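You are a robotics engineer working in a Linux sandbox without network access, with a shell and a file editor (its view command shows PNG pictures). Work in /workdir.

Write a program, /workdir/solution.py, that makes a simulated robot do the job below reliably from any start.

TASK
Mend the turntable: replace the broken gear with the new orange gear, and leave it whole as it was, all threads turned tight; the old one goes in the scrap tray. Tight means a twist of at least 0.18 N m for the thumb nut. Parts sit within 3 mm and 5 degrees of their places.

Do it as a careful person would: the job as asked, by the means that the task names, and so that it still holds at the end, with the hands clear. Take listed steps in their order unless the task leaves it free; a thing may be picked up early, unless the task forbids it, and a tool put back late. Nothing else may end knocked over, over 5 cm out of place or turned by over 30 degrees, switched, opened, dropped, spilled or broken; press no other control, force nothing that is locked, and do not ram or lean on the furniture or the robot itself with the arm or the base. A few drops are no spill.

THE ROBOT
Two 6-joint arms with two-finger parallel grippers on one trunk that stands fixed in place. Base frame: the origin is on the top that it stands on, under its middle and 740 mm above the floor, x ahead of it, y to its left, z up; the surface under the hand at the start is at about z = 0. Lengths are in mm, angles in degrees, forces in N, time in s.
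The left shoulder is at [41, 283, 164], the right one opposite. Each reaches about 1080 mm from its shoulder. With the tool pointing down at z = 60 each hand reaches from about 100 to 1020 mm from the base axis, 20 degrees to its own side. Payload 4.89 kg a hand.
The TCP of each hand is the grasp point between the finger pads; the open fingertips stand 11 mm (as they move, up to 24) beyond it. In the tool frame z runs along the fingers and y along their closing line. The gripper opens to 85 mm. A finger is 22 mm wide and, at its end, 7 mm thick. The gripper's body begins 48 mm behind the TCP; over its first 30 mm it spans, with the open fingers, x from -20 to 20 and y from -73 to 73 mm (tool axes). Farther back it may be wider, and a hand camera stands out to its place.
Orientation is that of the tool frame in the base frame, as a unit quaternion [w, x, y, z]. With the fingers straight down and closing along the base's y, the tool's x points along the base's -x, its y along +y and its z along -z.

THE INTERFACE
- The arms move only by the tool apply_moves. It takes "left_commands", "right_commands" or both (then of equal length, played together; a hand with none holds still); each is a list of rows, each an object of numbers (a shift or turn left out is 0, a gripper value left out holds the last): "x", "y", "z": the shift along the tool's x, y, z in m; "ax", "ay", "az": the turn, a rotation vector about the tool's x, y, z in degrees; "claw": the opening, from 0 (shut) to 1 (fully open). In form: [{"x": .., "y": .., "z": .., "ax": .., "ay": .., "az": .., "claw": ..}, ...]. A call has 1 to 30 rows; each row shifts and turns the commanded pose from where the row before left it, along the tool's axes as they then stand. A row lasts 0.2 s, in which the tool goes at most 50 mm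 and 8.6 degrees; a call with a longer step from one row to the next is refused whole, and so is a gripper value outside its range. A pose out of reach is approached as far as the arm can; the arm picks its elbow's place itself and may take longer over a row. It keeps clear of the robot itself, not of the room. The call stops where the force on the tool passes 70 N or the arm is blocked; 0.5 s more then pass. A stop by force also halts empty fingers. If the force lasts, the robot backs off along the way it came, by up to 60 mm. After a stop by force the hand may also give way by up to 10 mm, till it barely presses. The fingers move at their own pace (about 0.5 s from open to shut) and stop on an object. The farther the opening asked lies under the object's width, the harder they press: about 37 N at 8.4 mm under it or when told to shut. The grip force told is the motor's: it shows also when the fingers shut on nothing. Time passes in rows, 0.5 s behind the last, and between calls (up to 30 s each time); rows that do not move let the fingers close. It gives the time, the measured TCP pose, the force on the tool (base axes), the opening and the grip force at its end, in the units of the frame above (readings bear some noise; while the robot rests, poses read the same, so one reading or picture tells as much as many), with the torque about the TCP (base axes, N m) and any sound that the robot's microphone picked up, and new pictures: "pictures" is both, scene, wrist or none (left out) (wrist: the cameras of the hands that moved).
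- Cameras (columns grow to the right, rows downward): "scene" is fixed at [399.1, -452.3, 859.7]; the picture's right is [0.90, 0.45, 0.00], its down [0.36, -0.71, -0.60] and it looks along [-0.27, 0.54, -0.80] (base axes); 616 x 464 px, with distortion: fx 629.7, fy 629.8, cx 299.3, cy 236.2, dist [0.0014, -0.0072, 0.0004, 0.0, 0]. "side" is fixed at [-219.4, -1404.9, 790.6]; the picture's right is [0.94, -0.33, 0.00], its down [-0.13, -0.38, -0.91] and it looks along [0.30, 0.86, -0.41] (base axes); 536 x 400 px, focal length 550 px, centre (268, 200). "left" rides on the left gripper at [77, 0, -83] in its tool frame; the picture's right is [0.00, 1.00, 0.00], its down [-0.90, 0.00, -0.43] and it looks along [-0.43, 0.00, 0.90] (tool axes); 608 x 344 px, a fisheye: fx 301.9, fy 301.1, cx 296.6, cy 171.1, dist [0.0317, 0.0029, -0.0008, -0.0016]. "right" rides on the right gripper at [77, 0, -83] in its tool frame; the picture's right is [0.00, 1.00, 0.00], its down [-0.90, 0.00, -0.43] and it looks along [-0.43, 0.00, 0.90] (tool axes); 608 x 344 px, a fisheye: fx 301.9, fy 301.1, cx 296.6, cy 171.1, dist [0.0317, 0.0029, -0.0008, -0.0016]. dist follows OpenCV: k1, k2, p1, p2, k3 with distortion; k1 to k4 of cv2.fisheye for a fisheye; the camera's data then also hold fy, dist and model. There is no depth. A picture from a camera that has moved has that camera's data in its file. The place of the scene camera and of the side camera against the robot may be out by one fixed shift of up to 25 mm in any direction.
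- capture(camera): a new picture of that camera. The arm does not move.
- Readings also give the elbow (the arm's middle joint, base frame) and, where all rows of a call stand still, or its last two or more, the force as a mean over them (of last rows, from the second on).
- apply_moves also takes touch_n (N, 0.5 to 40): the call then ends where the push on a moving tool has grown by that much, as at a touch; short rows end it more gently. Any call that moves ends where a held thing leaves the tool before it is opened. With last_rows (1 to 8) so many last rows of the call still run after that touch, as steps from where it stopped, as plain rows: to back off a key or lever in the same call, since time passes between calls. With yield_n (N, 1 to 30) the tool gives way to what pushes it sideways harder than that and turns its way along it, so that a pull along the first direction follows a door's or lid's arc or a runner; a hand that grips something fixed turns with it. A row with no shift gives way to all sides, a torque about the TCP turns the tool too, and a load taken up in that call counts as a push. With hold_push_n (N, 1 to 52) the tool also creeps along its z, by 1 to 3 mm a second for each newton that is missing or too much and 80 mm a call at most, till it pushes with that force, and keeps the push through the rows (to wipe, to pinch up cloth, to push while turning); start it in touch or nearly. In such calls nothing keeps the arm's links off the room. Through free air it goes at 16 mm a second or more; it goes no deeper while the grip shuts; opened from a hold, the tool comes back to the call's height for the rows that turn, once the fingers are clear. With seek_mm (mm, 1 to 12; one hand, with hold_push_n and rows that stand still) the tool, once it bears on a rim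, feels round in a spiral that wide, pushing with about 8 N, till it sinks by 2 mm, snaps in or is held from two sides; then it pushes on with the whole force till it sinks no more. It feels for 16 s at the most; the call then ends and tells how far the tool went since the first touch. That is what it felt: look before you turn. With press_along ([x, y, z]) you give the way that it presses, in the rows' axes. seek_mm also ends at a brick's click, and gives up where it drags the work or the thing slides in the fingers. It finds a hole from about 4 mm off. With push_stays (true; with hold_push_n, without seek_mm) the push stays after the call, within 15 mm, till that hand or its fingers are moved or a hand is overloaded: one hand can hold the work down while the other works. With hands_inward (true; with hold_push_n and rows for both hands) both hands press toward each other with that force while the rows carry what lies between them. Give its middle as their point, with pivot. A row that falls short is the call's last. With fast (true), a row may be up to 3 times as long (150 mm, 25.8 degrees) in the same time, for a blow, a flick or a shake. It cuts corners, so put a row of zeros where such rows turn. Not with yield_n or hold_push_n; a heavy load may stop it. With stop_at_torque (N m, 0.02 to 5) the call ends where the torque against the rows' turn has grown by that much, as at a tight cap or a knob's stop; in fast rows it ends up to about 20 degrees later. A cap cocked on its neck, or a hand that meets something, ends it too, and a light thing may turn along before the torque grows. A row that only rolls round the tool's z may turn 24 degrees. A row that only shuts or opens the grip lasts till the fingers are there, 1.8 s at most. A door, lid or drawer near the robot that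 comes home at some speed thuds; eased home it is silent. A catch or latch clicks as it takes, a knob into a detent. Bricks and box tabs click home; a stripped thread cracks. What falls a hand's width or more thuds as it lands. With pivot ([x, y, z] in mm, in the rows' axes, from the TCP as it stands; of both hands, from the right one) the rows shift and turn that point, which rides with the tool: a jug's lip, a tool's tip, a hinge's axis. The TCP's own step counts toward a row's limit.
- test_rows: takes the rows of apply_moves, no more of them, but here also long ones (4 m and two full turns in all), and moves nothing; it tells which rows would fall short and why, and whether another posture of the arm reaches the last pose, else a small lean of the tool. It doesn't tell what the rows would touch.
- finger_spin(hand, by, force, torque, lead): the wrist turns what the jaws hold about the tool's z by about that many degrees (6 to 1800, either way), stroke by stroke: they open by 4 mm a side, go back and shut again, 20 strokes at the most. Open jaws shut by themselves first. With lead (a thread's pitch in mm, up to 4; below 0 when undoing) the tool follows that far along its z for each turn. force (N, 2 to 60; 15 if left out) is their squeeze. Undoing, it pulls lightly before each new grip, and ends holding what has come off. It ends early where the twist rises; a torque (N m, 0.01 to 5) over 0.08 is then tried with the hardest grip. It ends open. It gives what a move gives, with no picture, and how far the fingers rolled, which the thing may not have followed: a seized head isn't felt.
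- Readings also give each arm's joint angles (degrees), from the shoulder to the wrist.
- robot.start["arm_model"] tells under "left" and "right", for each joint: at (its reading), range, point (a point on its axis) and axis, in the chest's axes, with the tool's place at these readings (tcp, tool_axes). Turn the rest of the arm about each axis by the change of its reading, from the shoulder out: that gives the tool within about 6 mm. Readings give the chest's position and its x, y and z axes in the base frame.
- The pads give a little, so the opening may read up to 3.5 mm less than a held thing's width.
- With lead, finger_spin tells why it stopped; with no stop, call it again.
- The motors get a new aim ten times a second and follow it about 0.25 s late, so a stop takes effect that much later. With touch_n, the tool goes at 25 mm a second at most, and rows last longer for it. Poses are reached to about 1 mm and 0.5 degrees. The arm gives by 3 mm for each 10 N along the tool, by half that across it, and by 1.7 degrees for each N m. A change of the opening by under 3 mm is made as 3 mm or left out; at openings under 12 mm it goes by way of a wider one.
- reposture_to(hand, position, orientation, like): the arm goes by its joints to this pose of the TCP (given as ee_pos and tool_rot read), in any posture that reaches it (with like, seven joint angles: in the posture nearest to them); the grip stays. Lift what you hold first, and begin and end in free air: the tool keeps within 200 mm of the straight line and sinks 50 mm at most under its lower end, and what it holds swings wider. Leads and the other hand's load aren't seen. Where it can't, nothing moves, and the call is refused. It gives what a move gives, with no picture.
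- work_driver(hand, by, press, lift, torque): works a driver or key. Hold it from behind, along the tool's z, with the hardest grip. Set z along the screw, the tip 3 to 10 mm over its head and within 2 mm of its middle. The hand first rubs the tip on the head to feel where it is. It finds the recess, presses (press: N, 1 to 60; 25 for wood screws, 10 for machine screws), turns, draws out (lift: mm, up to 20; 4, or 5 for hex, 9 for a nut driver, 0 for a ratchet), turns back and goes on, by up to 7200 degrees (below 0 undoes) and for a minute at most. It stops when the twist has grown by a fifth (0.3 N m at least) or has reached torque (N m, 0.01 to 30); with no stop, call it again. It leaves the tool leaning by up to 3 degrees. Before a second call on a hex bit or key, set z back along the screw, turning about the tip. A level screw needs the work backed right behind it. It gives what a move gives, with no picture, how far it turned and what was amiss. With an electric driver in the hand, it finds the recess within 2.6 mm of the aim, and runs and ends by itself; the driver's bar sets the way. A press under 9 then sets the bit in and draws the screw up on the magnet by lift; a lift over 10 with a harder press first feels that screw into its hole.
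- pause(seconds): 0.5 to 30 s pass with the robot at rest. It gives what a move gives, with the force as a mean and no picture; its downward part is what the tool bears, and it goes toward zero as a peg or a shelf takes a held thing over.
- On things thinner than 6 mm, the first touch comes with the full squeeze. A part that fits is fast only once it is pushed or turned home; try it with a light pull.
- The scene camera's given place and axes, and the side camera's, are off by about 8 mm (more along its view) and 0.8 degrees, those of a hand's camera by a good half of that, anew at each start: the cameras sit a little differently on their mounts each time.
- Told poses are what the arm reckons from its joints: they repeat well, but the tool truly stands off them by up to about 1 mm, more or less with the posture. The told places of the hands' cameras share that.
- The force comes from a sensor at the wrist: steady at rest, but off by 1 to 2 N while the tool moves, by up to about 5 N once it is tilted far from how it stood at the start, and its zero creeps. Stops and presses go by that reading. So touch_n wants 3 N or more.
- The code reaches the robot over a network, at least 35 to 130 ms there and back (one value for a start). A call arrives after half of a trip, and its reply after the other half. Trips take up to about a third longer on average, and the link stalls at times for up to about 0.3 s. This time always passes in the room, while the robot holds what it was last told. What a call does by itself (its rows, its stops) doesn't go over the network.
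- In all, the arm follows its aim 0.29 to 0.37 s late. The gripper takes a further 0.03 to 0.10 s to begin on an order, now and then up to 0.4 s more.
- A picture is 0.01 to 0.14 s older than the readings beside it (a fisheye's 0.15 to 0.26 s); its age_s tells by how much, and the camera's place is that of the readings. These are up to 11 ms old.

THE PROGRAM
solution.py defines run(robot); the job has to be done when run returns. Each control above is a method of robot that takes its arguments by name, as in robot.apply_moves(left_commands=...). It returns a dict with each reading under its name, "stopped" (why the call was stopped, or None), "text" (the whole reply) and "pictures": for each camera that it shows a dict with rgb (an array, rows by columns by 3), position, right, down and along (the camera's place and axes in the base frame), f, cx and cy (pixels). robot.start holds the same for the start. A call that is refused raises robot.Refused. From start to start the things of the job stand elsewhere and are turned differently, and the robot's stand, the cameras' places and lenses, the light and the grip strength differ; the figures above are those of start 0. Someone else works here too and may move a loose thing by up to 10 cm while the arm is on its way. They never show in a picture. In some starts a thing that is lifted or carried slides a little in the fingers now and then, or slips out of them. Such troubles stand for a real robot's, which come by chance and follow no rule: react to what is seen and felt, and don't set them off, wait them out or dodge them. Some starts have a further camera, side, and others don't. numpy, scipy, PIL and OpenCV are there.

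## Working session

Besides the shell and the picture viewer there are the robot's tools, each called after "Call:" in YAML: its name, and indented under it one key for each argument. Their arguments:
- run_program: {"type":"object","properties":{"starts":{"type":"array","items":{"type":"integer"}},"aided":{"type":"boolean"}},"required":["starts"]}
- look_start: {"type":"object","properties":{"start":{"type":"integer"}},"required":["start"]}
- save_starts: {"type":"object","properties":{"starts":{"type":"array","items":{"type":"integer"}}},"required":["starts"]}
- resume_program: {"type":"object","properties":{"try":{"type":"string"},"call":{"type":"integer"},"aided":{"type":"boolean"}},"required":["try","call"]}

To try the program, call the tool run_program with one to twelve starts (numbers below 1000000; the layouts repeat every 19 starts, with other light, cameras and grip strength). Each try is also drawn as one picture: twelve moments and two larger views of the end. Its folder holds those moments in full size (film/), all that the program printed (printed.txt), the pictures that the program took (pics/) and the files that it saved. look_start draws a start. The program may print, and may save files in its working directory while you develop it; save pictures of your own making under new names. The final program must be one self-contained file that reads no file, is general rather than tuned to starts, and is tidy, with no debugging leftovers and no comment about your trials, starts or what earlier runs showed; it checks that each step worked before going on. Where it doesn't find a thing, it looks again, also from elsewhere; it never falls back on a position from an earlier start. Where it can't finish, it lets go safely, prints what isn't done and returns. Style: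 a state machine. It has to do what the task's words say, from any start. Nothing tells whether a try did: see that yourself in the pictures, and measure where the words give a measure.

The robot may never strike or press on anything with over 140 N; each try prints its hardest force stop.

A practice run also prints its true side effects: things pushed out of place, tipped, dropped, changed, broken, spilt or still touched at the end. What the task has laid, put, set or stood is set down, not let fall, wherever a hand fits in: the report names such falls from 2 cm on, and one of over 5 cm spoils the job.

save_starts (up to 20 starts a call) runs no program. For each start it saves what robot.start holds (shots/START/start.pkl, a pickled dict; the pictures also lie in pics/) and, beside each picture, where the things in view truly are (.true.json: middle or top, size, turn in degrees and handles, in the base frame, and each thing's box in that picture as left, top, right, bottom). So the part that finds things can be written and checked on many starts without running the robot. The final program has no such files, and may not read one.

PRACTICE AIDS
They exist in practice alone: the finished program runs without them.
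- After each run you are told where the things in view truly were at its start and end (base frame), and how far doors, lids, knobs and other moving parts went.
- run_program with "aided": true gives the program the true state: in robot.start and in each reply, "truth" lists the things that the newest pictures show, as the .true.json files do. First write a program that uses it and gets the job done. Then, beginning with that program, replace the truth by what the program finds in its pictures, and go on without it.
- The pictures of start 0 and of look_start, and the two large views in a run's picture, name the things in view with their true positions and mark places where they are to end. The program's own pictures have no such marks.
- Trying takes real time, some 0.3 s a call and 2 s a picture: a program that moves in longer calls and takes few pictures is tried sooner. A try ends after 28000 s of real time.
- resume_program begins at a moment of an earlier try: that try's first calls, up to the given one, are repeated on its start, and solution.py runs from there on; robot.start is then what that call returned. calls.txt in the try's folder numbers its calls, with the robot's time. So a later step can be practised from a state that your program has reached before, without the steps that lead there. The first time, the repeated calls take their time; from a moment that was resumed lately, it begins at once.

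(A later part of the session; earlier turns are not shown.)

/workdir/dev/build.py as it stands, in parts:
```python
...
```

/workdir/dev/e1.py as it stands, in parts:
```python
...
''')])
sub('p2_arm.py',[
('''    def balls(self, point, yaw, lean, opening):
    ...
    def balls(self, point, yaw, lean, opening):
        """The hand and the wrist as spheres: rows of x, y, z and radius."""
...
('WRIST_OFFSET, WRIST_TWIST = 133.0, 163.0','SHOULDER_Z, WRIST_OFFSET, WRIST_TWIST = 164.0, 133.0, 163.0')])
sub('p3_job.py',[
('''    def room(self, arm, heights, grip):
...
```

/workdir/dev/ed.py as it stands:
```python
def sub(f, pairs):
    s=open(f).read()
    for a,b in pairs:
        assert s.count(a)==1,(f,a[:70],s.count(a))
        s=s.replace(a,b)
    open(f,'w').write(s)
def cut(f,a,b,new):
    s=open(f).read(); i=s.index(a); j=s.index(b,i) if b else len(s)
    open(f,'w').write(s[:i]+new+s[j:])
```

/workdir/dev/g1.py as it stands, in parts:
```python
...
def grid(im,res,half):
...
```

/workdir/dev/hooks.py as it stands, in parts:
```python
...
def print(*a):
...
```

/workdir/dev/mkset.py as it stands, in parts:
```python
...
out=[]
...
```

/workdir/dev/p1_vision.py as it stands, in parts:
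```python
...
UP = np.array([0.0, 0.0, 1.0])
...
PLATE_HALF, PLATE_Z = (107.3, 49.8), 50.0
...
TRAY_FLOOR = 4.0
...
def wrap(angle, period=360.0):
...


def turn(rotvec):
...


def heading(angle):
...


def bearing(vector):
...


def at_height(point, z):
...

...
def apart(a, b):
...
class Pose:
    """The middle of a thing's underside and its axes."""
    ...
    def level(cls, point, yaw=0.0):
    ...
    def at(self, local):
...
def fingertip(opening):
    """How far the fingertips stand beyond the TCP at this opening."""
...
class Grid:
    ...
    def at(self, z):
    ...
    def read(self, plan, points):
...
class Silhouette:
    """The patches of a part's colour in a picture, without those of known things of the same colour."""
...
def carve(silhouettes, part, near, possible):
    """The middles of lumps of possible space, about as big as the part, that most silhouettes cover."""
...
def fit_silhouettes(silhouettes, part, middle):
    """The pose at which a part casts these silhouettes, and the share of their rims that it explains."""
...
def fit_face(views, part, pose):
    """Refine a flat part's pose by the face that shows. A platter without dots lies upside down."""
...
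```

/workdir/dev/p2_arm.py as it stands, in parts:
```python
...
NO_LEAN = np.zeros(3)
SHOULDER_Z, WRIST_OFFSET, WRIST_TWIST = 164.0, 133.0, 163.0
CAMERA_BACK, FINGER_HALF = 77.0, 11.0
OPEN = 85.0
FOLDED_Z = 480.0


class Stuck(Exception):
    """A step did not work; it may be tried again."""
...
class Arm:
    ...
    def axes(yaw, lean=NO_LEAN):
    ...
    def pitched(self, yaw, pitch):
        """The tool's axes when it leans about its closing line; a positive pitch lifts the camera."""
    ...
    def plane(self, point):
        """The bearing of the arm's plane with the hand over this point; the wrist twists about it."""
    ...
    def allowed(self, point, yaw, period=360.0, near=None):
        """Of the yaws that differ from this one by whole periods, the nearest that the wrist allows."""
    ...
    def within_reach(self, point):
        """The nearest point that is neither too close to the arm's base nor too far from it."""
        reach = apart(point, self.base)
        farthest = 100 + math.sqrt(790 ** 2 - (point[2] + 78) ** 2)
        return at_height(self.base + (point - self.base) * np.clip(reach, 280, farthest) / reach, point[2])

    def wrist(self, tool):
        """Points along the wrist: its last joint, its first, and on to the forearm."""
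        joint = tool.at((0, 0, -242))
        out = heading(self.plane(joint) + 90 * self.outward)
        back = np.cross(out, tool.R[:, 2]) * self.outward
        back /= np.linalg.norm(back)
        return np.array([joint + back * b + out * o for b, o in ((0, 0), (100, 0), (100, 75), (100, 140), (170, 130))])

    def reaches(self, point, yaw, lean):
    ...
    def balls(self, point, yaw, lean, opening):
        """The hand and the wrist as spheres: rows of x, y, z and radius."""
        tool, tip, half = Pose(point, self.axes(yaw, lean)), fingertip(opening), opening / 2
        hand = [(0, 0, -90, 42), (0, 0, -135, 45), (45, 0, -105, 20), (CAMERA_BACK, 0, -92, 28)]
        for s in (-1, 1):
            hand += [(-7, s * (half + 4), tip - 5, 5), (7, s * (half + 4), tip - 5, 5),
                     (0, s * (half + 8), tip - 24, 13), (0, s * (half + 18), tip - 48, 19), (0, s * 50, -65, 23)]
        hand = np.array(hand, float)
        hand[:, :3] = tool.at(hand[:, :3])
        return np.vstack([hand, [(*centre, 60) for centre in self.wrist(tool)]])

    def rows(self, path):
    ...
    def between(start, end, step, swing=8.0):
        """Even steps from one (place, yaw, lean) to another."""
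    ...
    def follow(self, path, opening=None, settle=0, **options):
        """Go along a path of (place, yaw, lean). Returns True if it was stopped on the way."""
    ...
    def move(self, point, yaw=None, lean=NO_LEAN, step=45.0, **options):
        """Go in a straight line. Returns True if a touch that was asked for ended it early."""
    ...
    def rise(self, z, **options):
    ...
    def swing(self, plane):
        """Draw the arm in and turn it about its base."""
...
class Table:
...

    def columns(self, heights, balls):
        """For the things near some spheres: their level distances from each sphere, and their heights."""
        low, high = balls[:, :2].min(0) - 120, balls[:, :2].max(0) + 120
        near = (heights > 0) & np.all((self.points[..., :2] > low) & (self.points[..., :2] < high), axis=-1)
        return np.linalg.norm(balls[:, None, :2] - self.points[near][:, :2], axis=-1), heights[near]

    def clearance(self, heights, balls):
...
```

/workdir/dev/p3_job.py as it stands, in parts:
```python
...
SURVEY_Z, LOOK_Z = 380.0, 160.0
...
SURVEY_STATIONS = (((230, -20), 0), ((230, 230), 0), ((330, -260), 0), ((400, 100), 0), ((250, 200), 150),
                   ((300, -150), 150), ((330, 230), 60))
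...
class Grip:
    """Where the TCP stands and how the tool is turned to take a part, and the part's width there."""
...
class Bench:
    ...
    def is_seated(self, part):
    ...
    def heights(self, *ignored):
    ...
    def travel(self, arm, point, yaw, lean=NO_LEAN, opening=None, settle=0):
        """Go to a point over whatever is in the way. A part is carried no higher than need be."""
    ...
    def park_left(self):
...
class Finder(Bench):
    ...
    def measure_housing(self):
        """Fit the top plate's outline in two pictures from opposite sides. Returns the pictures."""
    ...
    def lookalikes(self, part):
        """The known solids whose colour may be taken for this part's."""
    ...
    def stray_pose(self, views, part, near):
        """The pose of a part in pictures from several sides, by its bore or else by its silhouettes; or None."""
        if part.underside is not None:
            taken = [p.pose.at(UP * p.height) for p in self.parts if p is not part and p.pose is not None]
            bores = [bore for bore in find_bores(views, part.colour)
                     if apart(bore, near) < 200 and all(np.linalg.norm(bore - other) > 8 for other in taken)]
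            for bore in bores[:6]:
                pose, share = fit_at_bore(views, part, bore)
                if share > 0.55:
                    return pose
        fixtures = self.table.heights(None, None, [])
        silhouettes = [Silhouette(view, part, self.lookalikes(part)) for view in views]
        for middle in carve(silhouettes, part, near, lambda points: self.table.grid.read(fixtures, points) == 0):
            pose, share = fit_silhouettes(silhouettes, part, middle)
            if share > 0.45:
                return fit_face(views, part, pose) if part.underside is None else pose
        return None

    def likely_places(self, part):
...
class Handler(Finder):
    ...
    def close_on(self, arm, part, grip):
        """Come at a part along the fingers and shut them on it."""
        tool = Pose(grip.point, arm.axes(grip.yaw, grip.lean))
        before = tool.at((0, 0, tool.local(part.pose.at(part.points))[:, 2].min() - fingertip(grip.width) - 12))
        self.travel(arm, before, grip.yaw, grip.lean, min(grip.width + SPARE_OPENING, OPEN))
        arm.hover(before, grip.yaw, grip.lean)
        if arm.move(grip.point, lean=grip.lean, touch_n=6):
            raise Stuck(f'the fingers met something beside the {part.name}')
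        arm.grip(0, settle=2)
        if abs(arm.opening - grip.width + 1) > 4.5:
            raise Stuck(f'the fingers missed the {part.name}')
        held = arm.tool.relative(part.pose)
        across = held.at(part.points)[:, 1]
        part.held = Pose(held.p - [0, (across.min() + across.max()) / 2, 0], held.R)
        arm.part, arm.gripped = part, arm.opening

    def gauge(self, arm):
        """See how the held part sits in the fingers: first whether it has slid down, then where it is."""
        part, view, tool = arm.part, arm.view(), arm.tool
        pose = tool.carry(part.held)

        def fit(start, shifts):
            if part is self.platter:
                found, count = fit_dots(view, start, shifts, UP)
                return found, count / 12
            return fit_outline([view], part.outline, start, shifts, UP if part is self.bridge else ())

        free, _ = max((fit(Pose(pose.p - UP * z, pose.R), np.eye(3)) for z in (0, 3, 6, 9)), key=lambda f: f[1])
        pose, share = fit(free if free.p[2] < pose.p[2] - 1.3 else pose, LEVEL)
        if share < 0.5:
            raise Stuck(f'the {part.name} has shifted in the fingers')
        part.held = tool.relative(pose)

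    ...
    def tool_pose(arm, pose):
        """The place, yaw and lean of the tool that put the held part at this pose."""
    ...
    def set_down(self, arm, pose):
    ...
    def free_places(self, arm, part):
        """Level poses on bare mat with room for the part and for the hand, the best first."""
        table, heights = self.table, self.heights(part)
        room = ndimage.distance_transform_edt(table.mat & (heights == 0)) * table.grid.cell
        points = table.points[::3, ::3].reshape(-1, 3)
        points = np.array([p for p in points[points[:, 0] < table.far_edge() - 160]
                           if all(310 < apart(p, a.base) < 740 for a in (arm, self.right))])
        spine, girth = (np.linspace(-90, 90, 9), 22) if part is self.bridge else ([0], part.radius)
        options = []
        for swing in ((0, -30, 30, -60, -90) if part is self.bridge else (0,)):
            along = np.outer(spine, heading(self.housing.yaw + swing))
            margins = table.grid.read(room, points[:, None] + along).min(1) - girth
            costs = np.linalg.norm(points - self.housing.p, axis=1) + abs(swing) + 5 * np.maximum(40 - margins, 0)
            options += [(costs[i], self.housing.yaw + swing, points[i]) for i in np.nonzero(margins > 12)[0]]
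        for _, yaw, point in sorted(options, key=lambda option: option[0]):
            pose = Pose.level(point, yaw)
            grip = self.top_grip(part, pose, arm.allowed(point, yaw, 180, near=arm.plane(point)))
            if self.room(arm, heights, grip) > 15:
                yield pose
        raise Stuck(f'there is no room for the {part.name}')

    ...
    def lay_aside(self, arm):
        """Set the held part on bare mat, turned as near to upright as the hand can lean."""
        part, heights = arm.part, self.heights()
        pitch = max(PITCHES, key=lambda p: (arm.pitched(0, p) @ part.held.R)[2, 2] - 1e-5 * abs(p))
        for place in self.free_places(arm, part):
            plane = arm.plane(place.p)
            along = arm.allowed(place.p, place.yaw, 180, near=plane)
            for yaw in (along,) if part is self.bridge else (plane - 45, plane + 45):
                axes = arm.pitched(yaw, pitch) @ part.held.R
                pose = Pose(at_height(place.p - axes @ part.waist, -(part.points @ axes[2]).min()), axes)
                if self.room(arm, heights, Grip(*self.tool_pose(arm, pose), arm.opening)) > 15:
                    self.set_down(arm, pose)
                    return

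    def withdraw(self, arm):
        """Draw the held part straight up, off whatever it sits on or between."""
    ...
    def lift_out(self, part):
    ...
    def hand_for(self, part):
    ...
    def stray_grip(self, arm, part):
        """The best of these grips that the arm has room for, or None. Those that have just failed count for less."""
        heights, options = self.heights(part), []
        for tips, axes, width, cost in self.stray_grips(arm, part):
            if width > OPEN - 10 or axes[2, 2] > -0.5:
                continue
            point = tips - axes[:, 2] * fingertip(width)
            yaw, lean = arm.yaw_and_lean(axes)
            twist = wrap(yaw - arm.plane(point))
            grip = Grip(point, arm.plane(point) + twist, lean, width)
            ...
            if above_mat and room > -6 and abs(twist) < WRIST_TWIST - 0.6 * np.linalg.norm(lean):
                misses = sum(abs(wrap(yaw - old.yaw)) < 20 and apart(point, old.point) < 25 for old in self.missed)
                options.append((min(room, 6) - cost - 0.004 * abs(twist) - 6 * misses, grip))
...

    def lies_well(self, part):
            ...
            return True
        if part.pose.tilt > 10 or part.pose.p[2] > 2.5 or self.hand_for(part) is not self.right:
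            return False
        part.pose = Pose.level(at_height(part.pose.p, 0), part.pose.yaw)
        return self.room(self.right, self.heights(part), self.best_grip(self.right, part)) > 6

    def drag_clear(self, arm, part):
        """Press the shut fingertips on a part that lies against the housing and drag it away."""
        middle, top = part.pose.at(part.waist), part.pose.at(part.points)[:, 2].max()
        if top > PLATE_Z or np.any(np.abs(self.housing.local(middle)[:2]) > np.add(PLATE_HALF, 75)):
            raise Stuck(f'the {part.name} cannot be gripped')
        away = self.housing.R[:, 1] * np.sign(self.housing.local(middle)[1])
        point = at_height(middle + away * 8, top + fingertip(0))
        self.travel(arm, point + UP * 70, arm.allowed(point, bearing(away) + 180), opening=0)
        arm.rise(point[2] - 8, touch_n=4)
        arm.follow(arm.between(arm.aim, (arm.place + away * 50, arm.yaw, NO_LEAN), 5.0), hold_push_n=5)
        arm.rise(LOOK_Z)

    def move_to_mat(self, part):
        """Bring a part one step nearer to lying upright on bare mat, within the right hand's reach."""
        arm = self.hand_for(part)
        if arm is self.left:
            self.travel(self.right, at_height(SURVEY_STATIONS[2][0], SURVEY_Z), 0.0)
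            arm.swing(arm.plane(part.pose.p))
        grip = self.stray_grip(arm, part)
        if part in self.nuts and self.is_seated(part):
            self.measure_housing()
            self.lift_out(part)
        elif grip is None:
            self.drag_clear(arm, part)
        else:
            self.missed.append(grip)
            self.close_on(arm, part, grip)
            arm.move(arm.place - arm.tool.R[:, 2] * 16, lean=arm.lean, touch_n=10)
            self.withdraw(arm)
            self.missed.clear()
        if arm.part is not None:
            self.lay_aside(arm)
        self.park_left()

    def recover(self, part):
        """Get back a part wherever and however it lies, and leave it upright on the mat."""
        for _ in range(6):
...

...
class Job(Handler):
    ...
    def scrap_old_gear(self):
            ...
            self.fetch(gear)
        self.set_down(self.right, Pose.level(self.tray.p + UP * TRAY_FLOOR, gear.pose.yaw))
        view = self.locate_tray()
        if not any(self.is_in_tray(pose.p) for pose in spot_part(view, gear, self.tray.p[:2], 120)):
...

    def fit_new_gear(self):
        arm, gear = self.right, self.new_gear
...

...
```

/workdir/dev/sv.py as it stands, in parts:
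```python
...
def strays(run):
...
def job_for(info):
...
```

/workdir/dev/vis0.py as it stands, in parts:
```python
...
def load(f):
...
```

View /workdir/runs/014_start19/film.png

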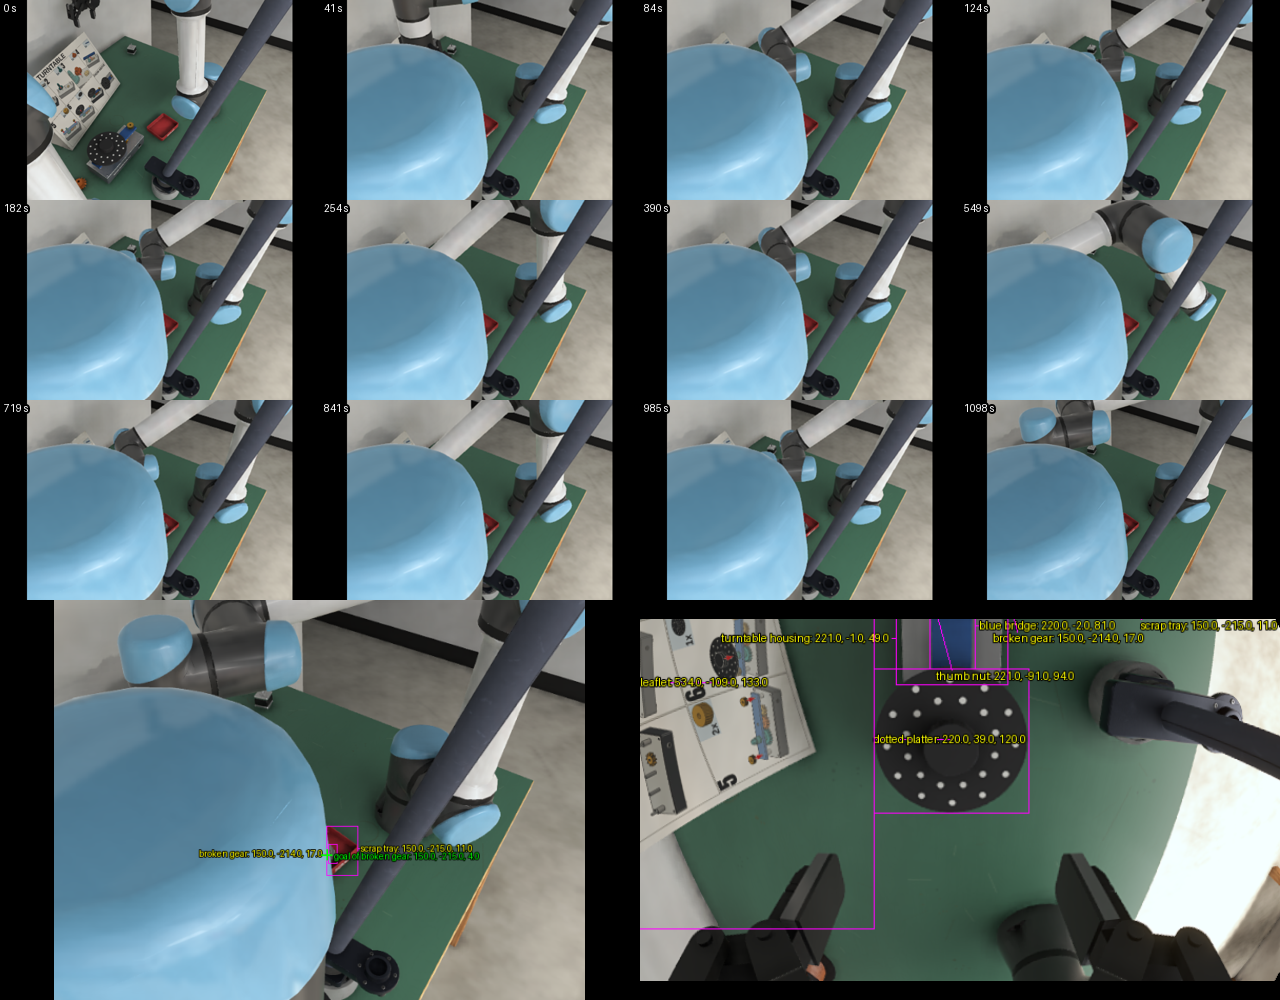

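```bash
cd /workdir/runs; sed -n 392,416p 014_start19/log.txt | grep -v "inhand\|fit_outline" | cut -c1-160; for r in 010_start* 014_start2*; do awk '/STATE scrap/{f=1} /STATE fit the new/{f=0} f&&/touch_n.: 3.5/{print FILENAME, $5,$6,$7,$8, ($0~/STOP/)}' $r/log.txt | tail -1; done; python3 - <<'EOF'
import pickle,numpy as np
s=pickle.load(open('/workdir/shots/0/start.pkl','rb'))
print(s['arm_model']['right'])
EOF
```

```text
  #294 612.9 r n2 173.8 -163.9 220.4 y-113.8 f -0.4 0.5 0.2 mz -0.01 w 85.2 g0   
  spot_tray V295 (150.41,-214.91) 220 => [P(150.0,-216.2,0.0 y80.0 t0.0)]
  #296 620.0 r n29 142.3 204.1 161.0 y-269.7 f -0.4 0.3 0.4 mz 0.03 w 85.2 g0   
  spot_part V297 broken gear (143.78,164.55) 200 => [P(144.4,164.4,0.0 y135.0 t0.0)]
  #298 621.4 r n2 143.9 163.8 85.0 y-269.7 f -0.5 0.1 -0.1 mz 0.01 w 40.0 g0   
  #299 622.3 r n1 143.7 164.0 61.7 y-269.7 f -0.3 0.3 0.4 mz 0.01 w 40.0 g0   
  #300 623.8 r n4 143.8 164.1 62.5 y-269.7 f -0.2 0.5 0.3 mz 0.02 w 40.0 g0   
  #301 625.4 r n1 143.8 164.3 38.3 y-269.7 f -0.5 0.3 0.2 mz 0.01 w 40.0 g0 {'touch_n': 6}  
  #302 626.9 r n3 143.8 164.3 38.4 y-269.7 f -0.5 0.1 0.7 mz -0.01 w 20.5 g43   
  #303 627.9 r n2 143.6 164.2 70.0 y-269.7 f 0.3 0.2 0.1 mz -0.01 w 20.5 g42   
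  #304 631.7 r n14 148.2 -215.3 73.2 y-269.8 f -0.1 0.6 0.3 mz 0.03 w 20.5 g42   
  #305 632.6 r n1 150.0 -214.5 67.1 y-269.7 f 0.2 0.3 0.3 mz 0.02 w 20.5 g43   
  #306 633.8 r n1 150.0 -214.2 53.5 y-269.7 f -0.3 0.4 0.1 mz 0.03 w 20.5 g43 {'touch_n': 3.5}  
  #307 634.9 r n1 150.0 -214.2 53.4 y-269.7 f -0.2 0.4 0.2 mz 0.03 w 34.4 g0   
  #308 635.7 r n1 150.0 -214.3 89.1 y-269.7 f -0.3 0.5 -0.1 mz 0.0 w 34.4 g0   
  #309 642.5 r n29 173.7 -164.5 219.3 y-114.1 f -0.6 0.1 0.1 mz 0.01 w 85.2 g0   
  spot_tray V310 (150.25,-214.84) 220 => [P(150.0,-216.4,0.0 y79.7 t0.0)]
010_start1/log.txt 283.8 -197.5 42.8 y89.4 1
010_start11/log.txt 280.5 -103.4 42.4 y-269.8 1
010_start12/log.txt 433.0 -270.3 41.9 y89.6 1
010_start15/log.txt 435.3 -291.1 42.3 y89.5 1
010_start16/log.txt 310.9 -288.3 42.1 y89.7 1
010_start17/log.txt 338.3 -193.4 42.4 y90.0 1
010_start18/log.txt 453.3 -194.8 42.3 y-269.9 1
010_start2/log.txt 308.4 -91.2 41.9 y-269.8 1
010_start4/log.txt 360.4 -189.6 42.8 y89.5 1
010_start5/log.txt 169.8 -204.3 42.0 y90.0 1
010_start6/log.txt 380.7 -144.9 42.0 y90.0 1
010_start9/log.txt 346.3 -237.4 42.6 y89.9 1
014_start20/log.txt 282.1 -201.5 42.0 y-269.8 1
014_start21/log.txt 304.9 -95.7 41.9 y90.0 1
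014_start22/log.txt 277.3 -87.8 42.8 y44.9 1
014_start23/log.txt 354.4 -194.5 42.6 y90.0 1
014_start25/log.txt 379.2 -151.7 42.2 y-269.9 1
014_start26/log.txt 419.3 -167.7 42.7 y90.0 1
014_start27/log.txt 364.1 -143.6 42.1 y89.7 1
014_start28/log.txt 341.4 -239.9 41.8 y90.0 1
014_start29/log.txt 479.0 -86.5 42.1 y-269.6 1
{'at': [6.07, -2.44, 0.0, 105.16, 102.63, 90.04, 6.02], 'range': [[-170.0, 170.0], [-95.0, 112.0], [0.0, 0.0], [2.0, 164.0], [-66.0, 273.0], [-170.0, 170.0], [-175.0, 175.0]], 'point': [[60.0, -420.0, 0.0], [45.4, -282.8, 0.0], [45.4, -282.8, 0.0], [41.3, -415.0, 424.7], [421.5, -374.5, 338.3], [408.1, -248.2, 338.3], [507.4, -237.7, 238.2]], 'axis': [[0.0, 0.0, 1.0], [-0.1058, 0.9944, 0.0], [0.0, 0.0, 0.0], [-0.1058, 0.9944, 0.0], [0.1058, -0.9944, 0.0], [-0.9944, -0.1058, 0.0016], [-0.0015, -0.0009, -1.0]], 'slides': [False, False, False, False, False, False, False], 'tcp': [507.2, -237.8, 96.1], 'tool_axes': [[-1.0, -0.001, 0.0015], [-0.001, 1.0, -0.0009], [-0.0015, -0.0009, -1.0]]}
```

```bash
cd /workdir/dev; python3 - <<'EOF'
from sv import *
n0,n1,info=strays('014_start19')[2]
j,part=job_for(info); a=j.right
leaf=Pose.level((525,-102,0),-77)
board=leaf.at([(x,y*96,132+y*132) for x in np.linspace(-210,210,43) for y in np.linspace(-1,1,30)])
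print(board[[0,29,-30,-1]].round())
for pitch in (55,60,65):
    tool=Pose(np.array([242.4,253.1,26.6]),a.pitched(19.6,pitch))
    w=a.wrist(tool); first=w[1]+(w[2]-w[1])/75*133
    sh=a.base+UP*164; span=first-sh; d=np.linalg.norm(span); along=(425**2-392**2+d*d)/(2*d); up=math.sqrt(max(425**2-along**2,0))
    n=UP-span*span[2]/d**2; n/=np.linalg.norm(n); el=sh+span/d*along+n*up
    print(pitch,'d',d,'elbow',el.round(),w.round().tolist())
    for p in (*w,*np.linspace(first,el,9)): print(int(np.linalg.norm(board-p,axis=1).min()),end=' ')
    H=j.heights(); print('model', j.table.clearance(H,a.balls(tool.p,19.6,heading(109.6)*pitch,46)), j.table.grid.read(H,np.array([[450,60,0],[500,90,0],[550,110,0],[550,130,0],[570,150,0]])))
EOF
grep -n "n2[0-9] 2[0-9][0-9]\.[0-9] 2" /workdir/runs/014_start19/log.txt | head; grep -n "^ *234\|^234" /workdir/runs/014_start19/calls.txt | cut -c1-300
```

```text
[[ 384.   81.    0.]
 [ 571.  124.  264.]
 [ 479. -328.    0.]
 [ 666. -285.  264.]]
55 d 755.0290584588416 elbow [ 281. -114.  360.] [[429.0, 320.0, 165.0], [391.0, 267.0, 242.0], [452.0, 223.0, 242.0], [505.0, 185.0, 242.0], [470.0, 154.0, 295.0]]
223 206 138 79 106 85 84 107 143 180 217 254 291 328 model 9.666132908436524 [139.  239.  270.  155.   25.5]
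60 d 769.7326481459348 elbow [ 290. -106.  335.] [[440.0, 323.0, 148.0], [406.0, 277.0, 230.0], [467.0, 233.0, 230.0], [519.0, 194.0, 230.0], [487.0, 168.0, 287.0]]
223 203 136 80 94 86 73 88 121 158 195 231 268 305 model 8.77826565930367 [139.  239.  270.  155.   25.5]
65 d 784.1633419978693 elbow [299. -98. 305.] [[449.0, 327.0, 129.0], [420.0, 287.0, 216.0], [480.0, 243.0, 216.0], [532.0, 204.0, 216.0], [504.0, 182.0, 277.0]]
225 202 137 87 87 92 66 70 99 135 171 207 243 279 model 15.708896603272265 [139.  239.  270.  155.   25.5]
303:  #234 487.4 r n25 241.5 252.7 64.6 y19.6 f 0.8 0.9 -1.6 mz 0.14 w 46.8 g43   
359:  #274 578.0 r n25 242.9 281.7 162.4 y60.1 f -0.2 0.3 0.0 mz -0.01 w 85.2 g0   
234:234 487.4 s apply_moves
```

```bash
cd /workdir/dev; cp p3_job.py bak_p3_014.py; cp p2_arm.py bak_p2_014.py; python3 - <<'EOF'
from ed import *
sub('p2_arm.py',[
('''        """The nearest point that is neither too close to the arm's base nor too far from it."""
        reach = apart(point, self.base)
''','''        """A point near this one that is clear of the mast, and neither close to the arm's base nor far from it."""
        point = np.maximum(point, [MAST_CLEAR_X, -np.inf, -np.inf])
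        reach = apart(point, self.base)
'''),
('''SHOULDER_Z, WRIST_OFFSET, WRIST_TWIST = 164.0, 133.0, 163.0
''','''SHOULDER_Z, UPPER_ARM, FOREARM, WRIST_OFFSET, WRIST_TWIST = 164.0, 425.0, 392.0, 133.0, 163.0
'''),
('''FOLDED_Z = 480.0
''','''FOLDED_Z, MAST_CLEAR_X = 480.0, 105.0
'''),
('''        """Points along the wrist: its last joint, its first, and on to the forearm."""''',
 '''        """Points along the wrist, from its last joint to its first."""'''),
('''        back /= np.linalg.norm(back)
        return np.array([joint + back * b + out * o for b, o in ((0, 0), (100, 0), (100, 75), (100, 140), (170, 130))])
''','''        bend = joint + 100 * back / np.linalg.norm(back)
        return np.array([joint, bend, bend + out * 70, bend + out * 140])

    def forearm(self, wrist):
        """Points along the forearm, from the wrist's first joint to the elbow."""
        span = self.base + UP * SHOULDER_Z - wrist
        length = np.linalg.norm(span)
        bend = math.acos(np.clip((FOREARM ** 2 + length ** 2 - UPPER_ARM ** 2) / (2 * FOREARM * length), -1, 1))
        along = turn(heading(bearing(span) - 90) * math.degrees(bend)) @ span / length
        return wrist + np.outer([70, 140, 210], along)
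'''),
('''        """The hand and the wrist as spheres''','''        """The hand, the wrist and the forearm as spheres'''),
('''        return np.vstack([hand, [(*centre, 60) for centre in self.wrist(tool)]])
''','''        wrist = self.wrist(tool)
        return np.vstack([hand, [(*centre, 60) for centre in (*wrist, *self.forearm(wrist[-1]))]])
'''),
('''    def columns(self, heights, balls):''','''    def free_room(self, heights):
        """How far each point of the plan lies from anything but bare mat."""
        return ndimage.distance_transform_edt(self.mat & (heights == 0)) * self.grid.cell

    def columns(self, heights, balls):'''),
])
sub('p3_job.py',[
('apart(bore, near) < 200','apart(bore, near) < 300'),
('''        fixtures = self.table.heights(None, None, [])
        silhouettes = [Silhouette(view, part, self.lookalikes(part)) for view in views]
        for middle in carve(silhouettes, part, near, lambda points: self.table.grid.read(fixtures, points) == 0):
            pose, share = fit_silhouettes(silhouettes, part, middle)
            if share > 0.45:
                return fit_face(views, part, pose) if part.underside is None else pose
        return None
''','''        grid, fixtures = self.table.grid, self.table.heights(None, None, [])
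        supports = self.heights(part) * (fixtures == 0)
        silhouettes = [Silhouette(view, part, self.lookalikes(part)) for view in views]
        for middle in carve(silhouettes, part, near, lambda points: grid.read(fixtures, points) == 0):
            pose, share = fit_silhouettes(silhouettes, part, middle)
            if share > 0.45:
                points = pose.at(part.points)
                if points[:, 2].min() < grid.read(supports, points).max() + 12:
                    return fit_face(views, part, pose) if part.underside is None else pose
        return None
'''),
('''        if arm.move(grip.point, lean=grip.lean, touch_n=6):
            raise Stuck(f'the fingers met something beside the {part.name}')
        arm.grip(0, settle=2)
        if abs(arm.opening - grip.width + 1) > 4.5:
            raise Stuck(f'the fingers missed the {part.name}')
''','''        arm.move(grip.point, lean=grip.lean, touch_n=6)
        if np.linalg.norm(arm.tool.p - grip.point) > (7.5 if part.astray else 3.0):
            raise self.miss(part, grip, 'did not get down beside')
        arm.grip(0, settle=2)
        if abs(arm.opening - grip.width + 1) > 4.5:
            raise self.miss(part, grip, 'missed')
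        self.missed.clear()
'''),
('''    def gauge(self, arm):''','''    def miss(self, part, grip, how):
        """Note a grip that failed, and give the setback to raise. After a second one the part counts as astray."""
        self.missed.append(grip)
        part.astray = part.astray or len(self.missed) > 1
        return Stuck(f'the fingers {how} the {part.name}')

    def gauge(self, arm):'''),
('''        room = ndimage.distance_transform_edt(table.mat & (heights == 0)) * table.grid.cell
''','''        room = table.free_room(heights)
'''),
('''Grip(*self.tool_pose(arm, pose), arm.opening)) > 15:''','''Grip(*self.tool_pose(arm, pose), arm.opening)) > 20:'''),
('''misses = sum(abs(wrap(yaw - old.yaw)) < 20 and apart(point, old.point) < 25 for old in self.missed)''',
 '''misses = sum(abs(wrap(yaw - old.yaw, 180)) < 20 and apart(point, old.point) < 25 for old in self.missed)'''),
('''        if part.pose.tilt > 10 or part.pose.p[2] > 2.5 or self.hand_for(part) is not self.right:
            return False
''','''        if part.pose.tilt > 10 or part.pose.p[2] > 2.5 or self.hand_for(part) is not self.right or self.missed[1:]:
            return False
'''),
])
cut('p3_job.py','    def drag_clear(self, arm, part):','    def recover(self, part):','''    def drag_clear(self, arm, part):
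        """Press the shut fingertips on a part that lies hemmed in on the mat and drag it toward more room."""
        points, room = part.pose.at(part.points), self.table.free_room(self.heights(part))
        away = max(map(heading, range(0, 360, 15)),
                   key=lambda way: sum(self.table.grid.read(room, points + way * far).min() for far in (15, 30, 50)))
        point = at_height(part.pose.at(part.waist) + away * 8, points[:, 2].max() + fingertip(0))
        self.travel(arm, point + UP * 70, arm.allowed(point, bearing(away) + 180), opening=0)
        arm.rise(point[2] - 8, touch_n=4)
        arm.follow(arm.between(arm.aim, (arm.place + away * 50, arm.yaw, NO_LEAN), 5.0), hold_push_n=5)
        arm.rise(LOOK_Z)
        self.missed.clear()

    def move_to_mat(self, part):
        """Bring a part one step nearer to lying upright on bare mat, within the right hand's reach."""
        arm = self.hand_for(part)
        if arm is self.left:
            self.travel(self.right, at_height(SURVEY_STATIONS[2][0], SURVEY_Z), 0.0)
            arm.swing(arm.plane(part.pose.p))
        grip = self.stray_grip(arm, part)
        if part in self.nuts and self.is_seated(part):
            self.measure_housing()
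            self.lift_out(part)
        elif (grip is None or len(self.missed) > 2) and part.pose.at(part.points)[:, 2].max() < PLATE_Z:
            self.drag_clear(arm, part)
        elif grip is None:
            raise Stuck(f'the {part.name} cannot be gripped')
        else:
            self.close_on(arm, part, grip)
            arm.move(arm.place - arm.tool.R[:, 2] * 16, lean=arm.lean, touch_n=10)
            self.withdraw(arm)
        if arm.part is not None:
            self.lay_aside(arm)
        self.park_left()

''')
sub('p3_job.py',[
('''        self.set_down(self.right, Pose.level(self.tray.p + UP * TRAY_FLOOR, gear.pose.yaw))
''','''        self.set_down(self.right, self.pose_in_tray(gear))
'''),
('''    def fit_new_gear(self):''','''    def pose_in_tray(self, gear):
        """How the held gear is to stand in the tray. Close to the arm's base, the hand has to lean out."""
        offset = self.tray.p - self.right.base
        lean = np.clip((275 - np.linalg.norm(offset)) / 4, 0, 25)
        return Pose(self.tray.p + UP * (TRAY_FLOOR + gear.radius * math.sin(math.radians(lean))),
                    turn(heading(bearing(offset) + 90) * lean) @ gear.pose.R)

    def fit_new_gear(self):'''),
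])
EOF
python3 - <<'EOF'
from sv import *
n0,n1,info=strays('014_start19')[2]
j,part=job_for(info); a=j.right
for pitch in (55,60,65):
    tool=Pose(np.array([242.4,253.1,26.6]),a.pitched(19.6,pitch))
    H=j.heights(); print(a.forearm(a.wrist(tool)[-1]).round().tolist(),'model', j.table.clearance(H,a.balls(tool.p,19.6,heading(109.6)*pitch,46)))
tool=Pose(np.array([507.2,-237.9,260.1]),a.axes(0)); w=a.wrist(tool); print(w.round(), w[-1]+(a.forearm(w[-1])[0]-w[-1])/70*392)
EOF
python3 mkset.py 014; python3 s5.py set_011.pkl,set_012.pkl,set_014.pkl
```

```text
[[465.0, 131.0, 263.0], [426.0, 78.0, 284.0], [386.0, 24.0, 305.0]] model -12.14649674076066
[[479.0, 140.0, 248.0], [438.0, 86.0, 267.0], [398.0, 32.0, 286.0]] model -20.00333361689826
[[491.0, 150.0, 232.0], [450.0, 95.0, 248.0], [409.0, 41.0, 264.0]] model -18.13875433780754
[[ 507. -238.  502.]
 [ 408. -249.  502.]
 [ 415. -318.  502.]
 [ 423. -388.  502.]] [  41.97996031 -421.5976061   588.61479699]
66
157
011_start26 41 platter [269 -89  13] t180 off40 NONE 4.7s
011_start27 39 platter [354 331  13] t180 off13 NONE 2.0s
012_start21 219 broken gear [301 -92  20] t117 off5 err [-2. -0.  1.] tilt 106 4.0s
012_start27 210 broken gear [416 -20  16] t124 off19 err [-1. -0.  2.] tilt 122 4.8s
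014_start19 150 far nut [256  96  62] t90 off66 err [ 1. -0.  0.] tilt 98 3.0s
014_start21 280 new gear [432 249  16] t131 off110 err [-2. -1.  3.] tilt 120 2.6s
014_start27 224 broken gear [336 -81  26] t60 off68 err [-1. -0.  2.] tilt 73 5.0s
014_start28 403 near nut [280  14  12] t90 off9 err [0. 1. 1.] tilt 82 3.0s
```

```bash
cd /workdir/dev; python3 - <<'EOF'
from ed import *
sub('p3_job.py',[
('''                points = pose.at(part.points)
                if points[:, 2].min() < grid.read(supports, points).max() + 12:
                    return fit_face(views, part, pose) if part.underside is None else pose
''','''                pose = fit_face(views, part, pose) if part.underside is None else pose
                points = pose.at(part.points)
                if points[:, 2].min() < grid.read(supports, points).max() + 12:
                    return pose
'''),
])
EOF
python3 build.py && python3 lint.py
```

```text
built 1941
undefined {'EXTRA'}
self attrs set()
unused ['Refused', 'arms', 'job']
long [951] lines 1834
```

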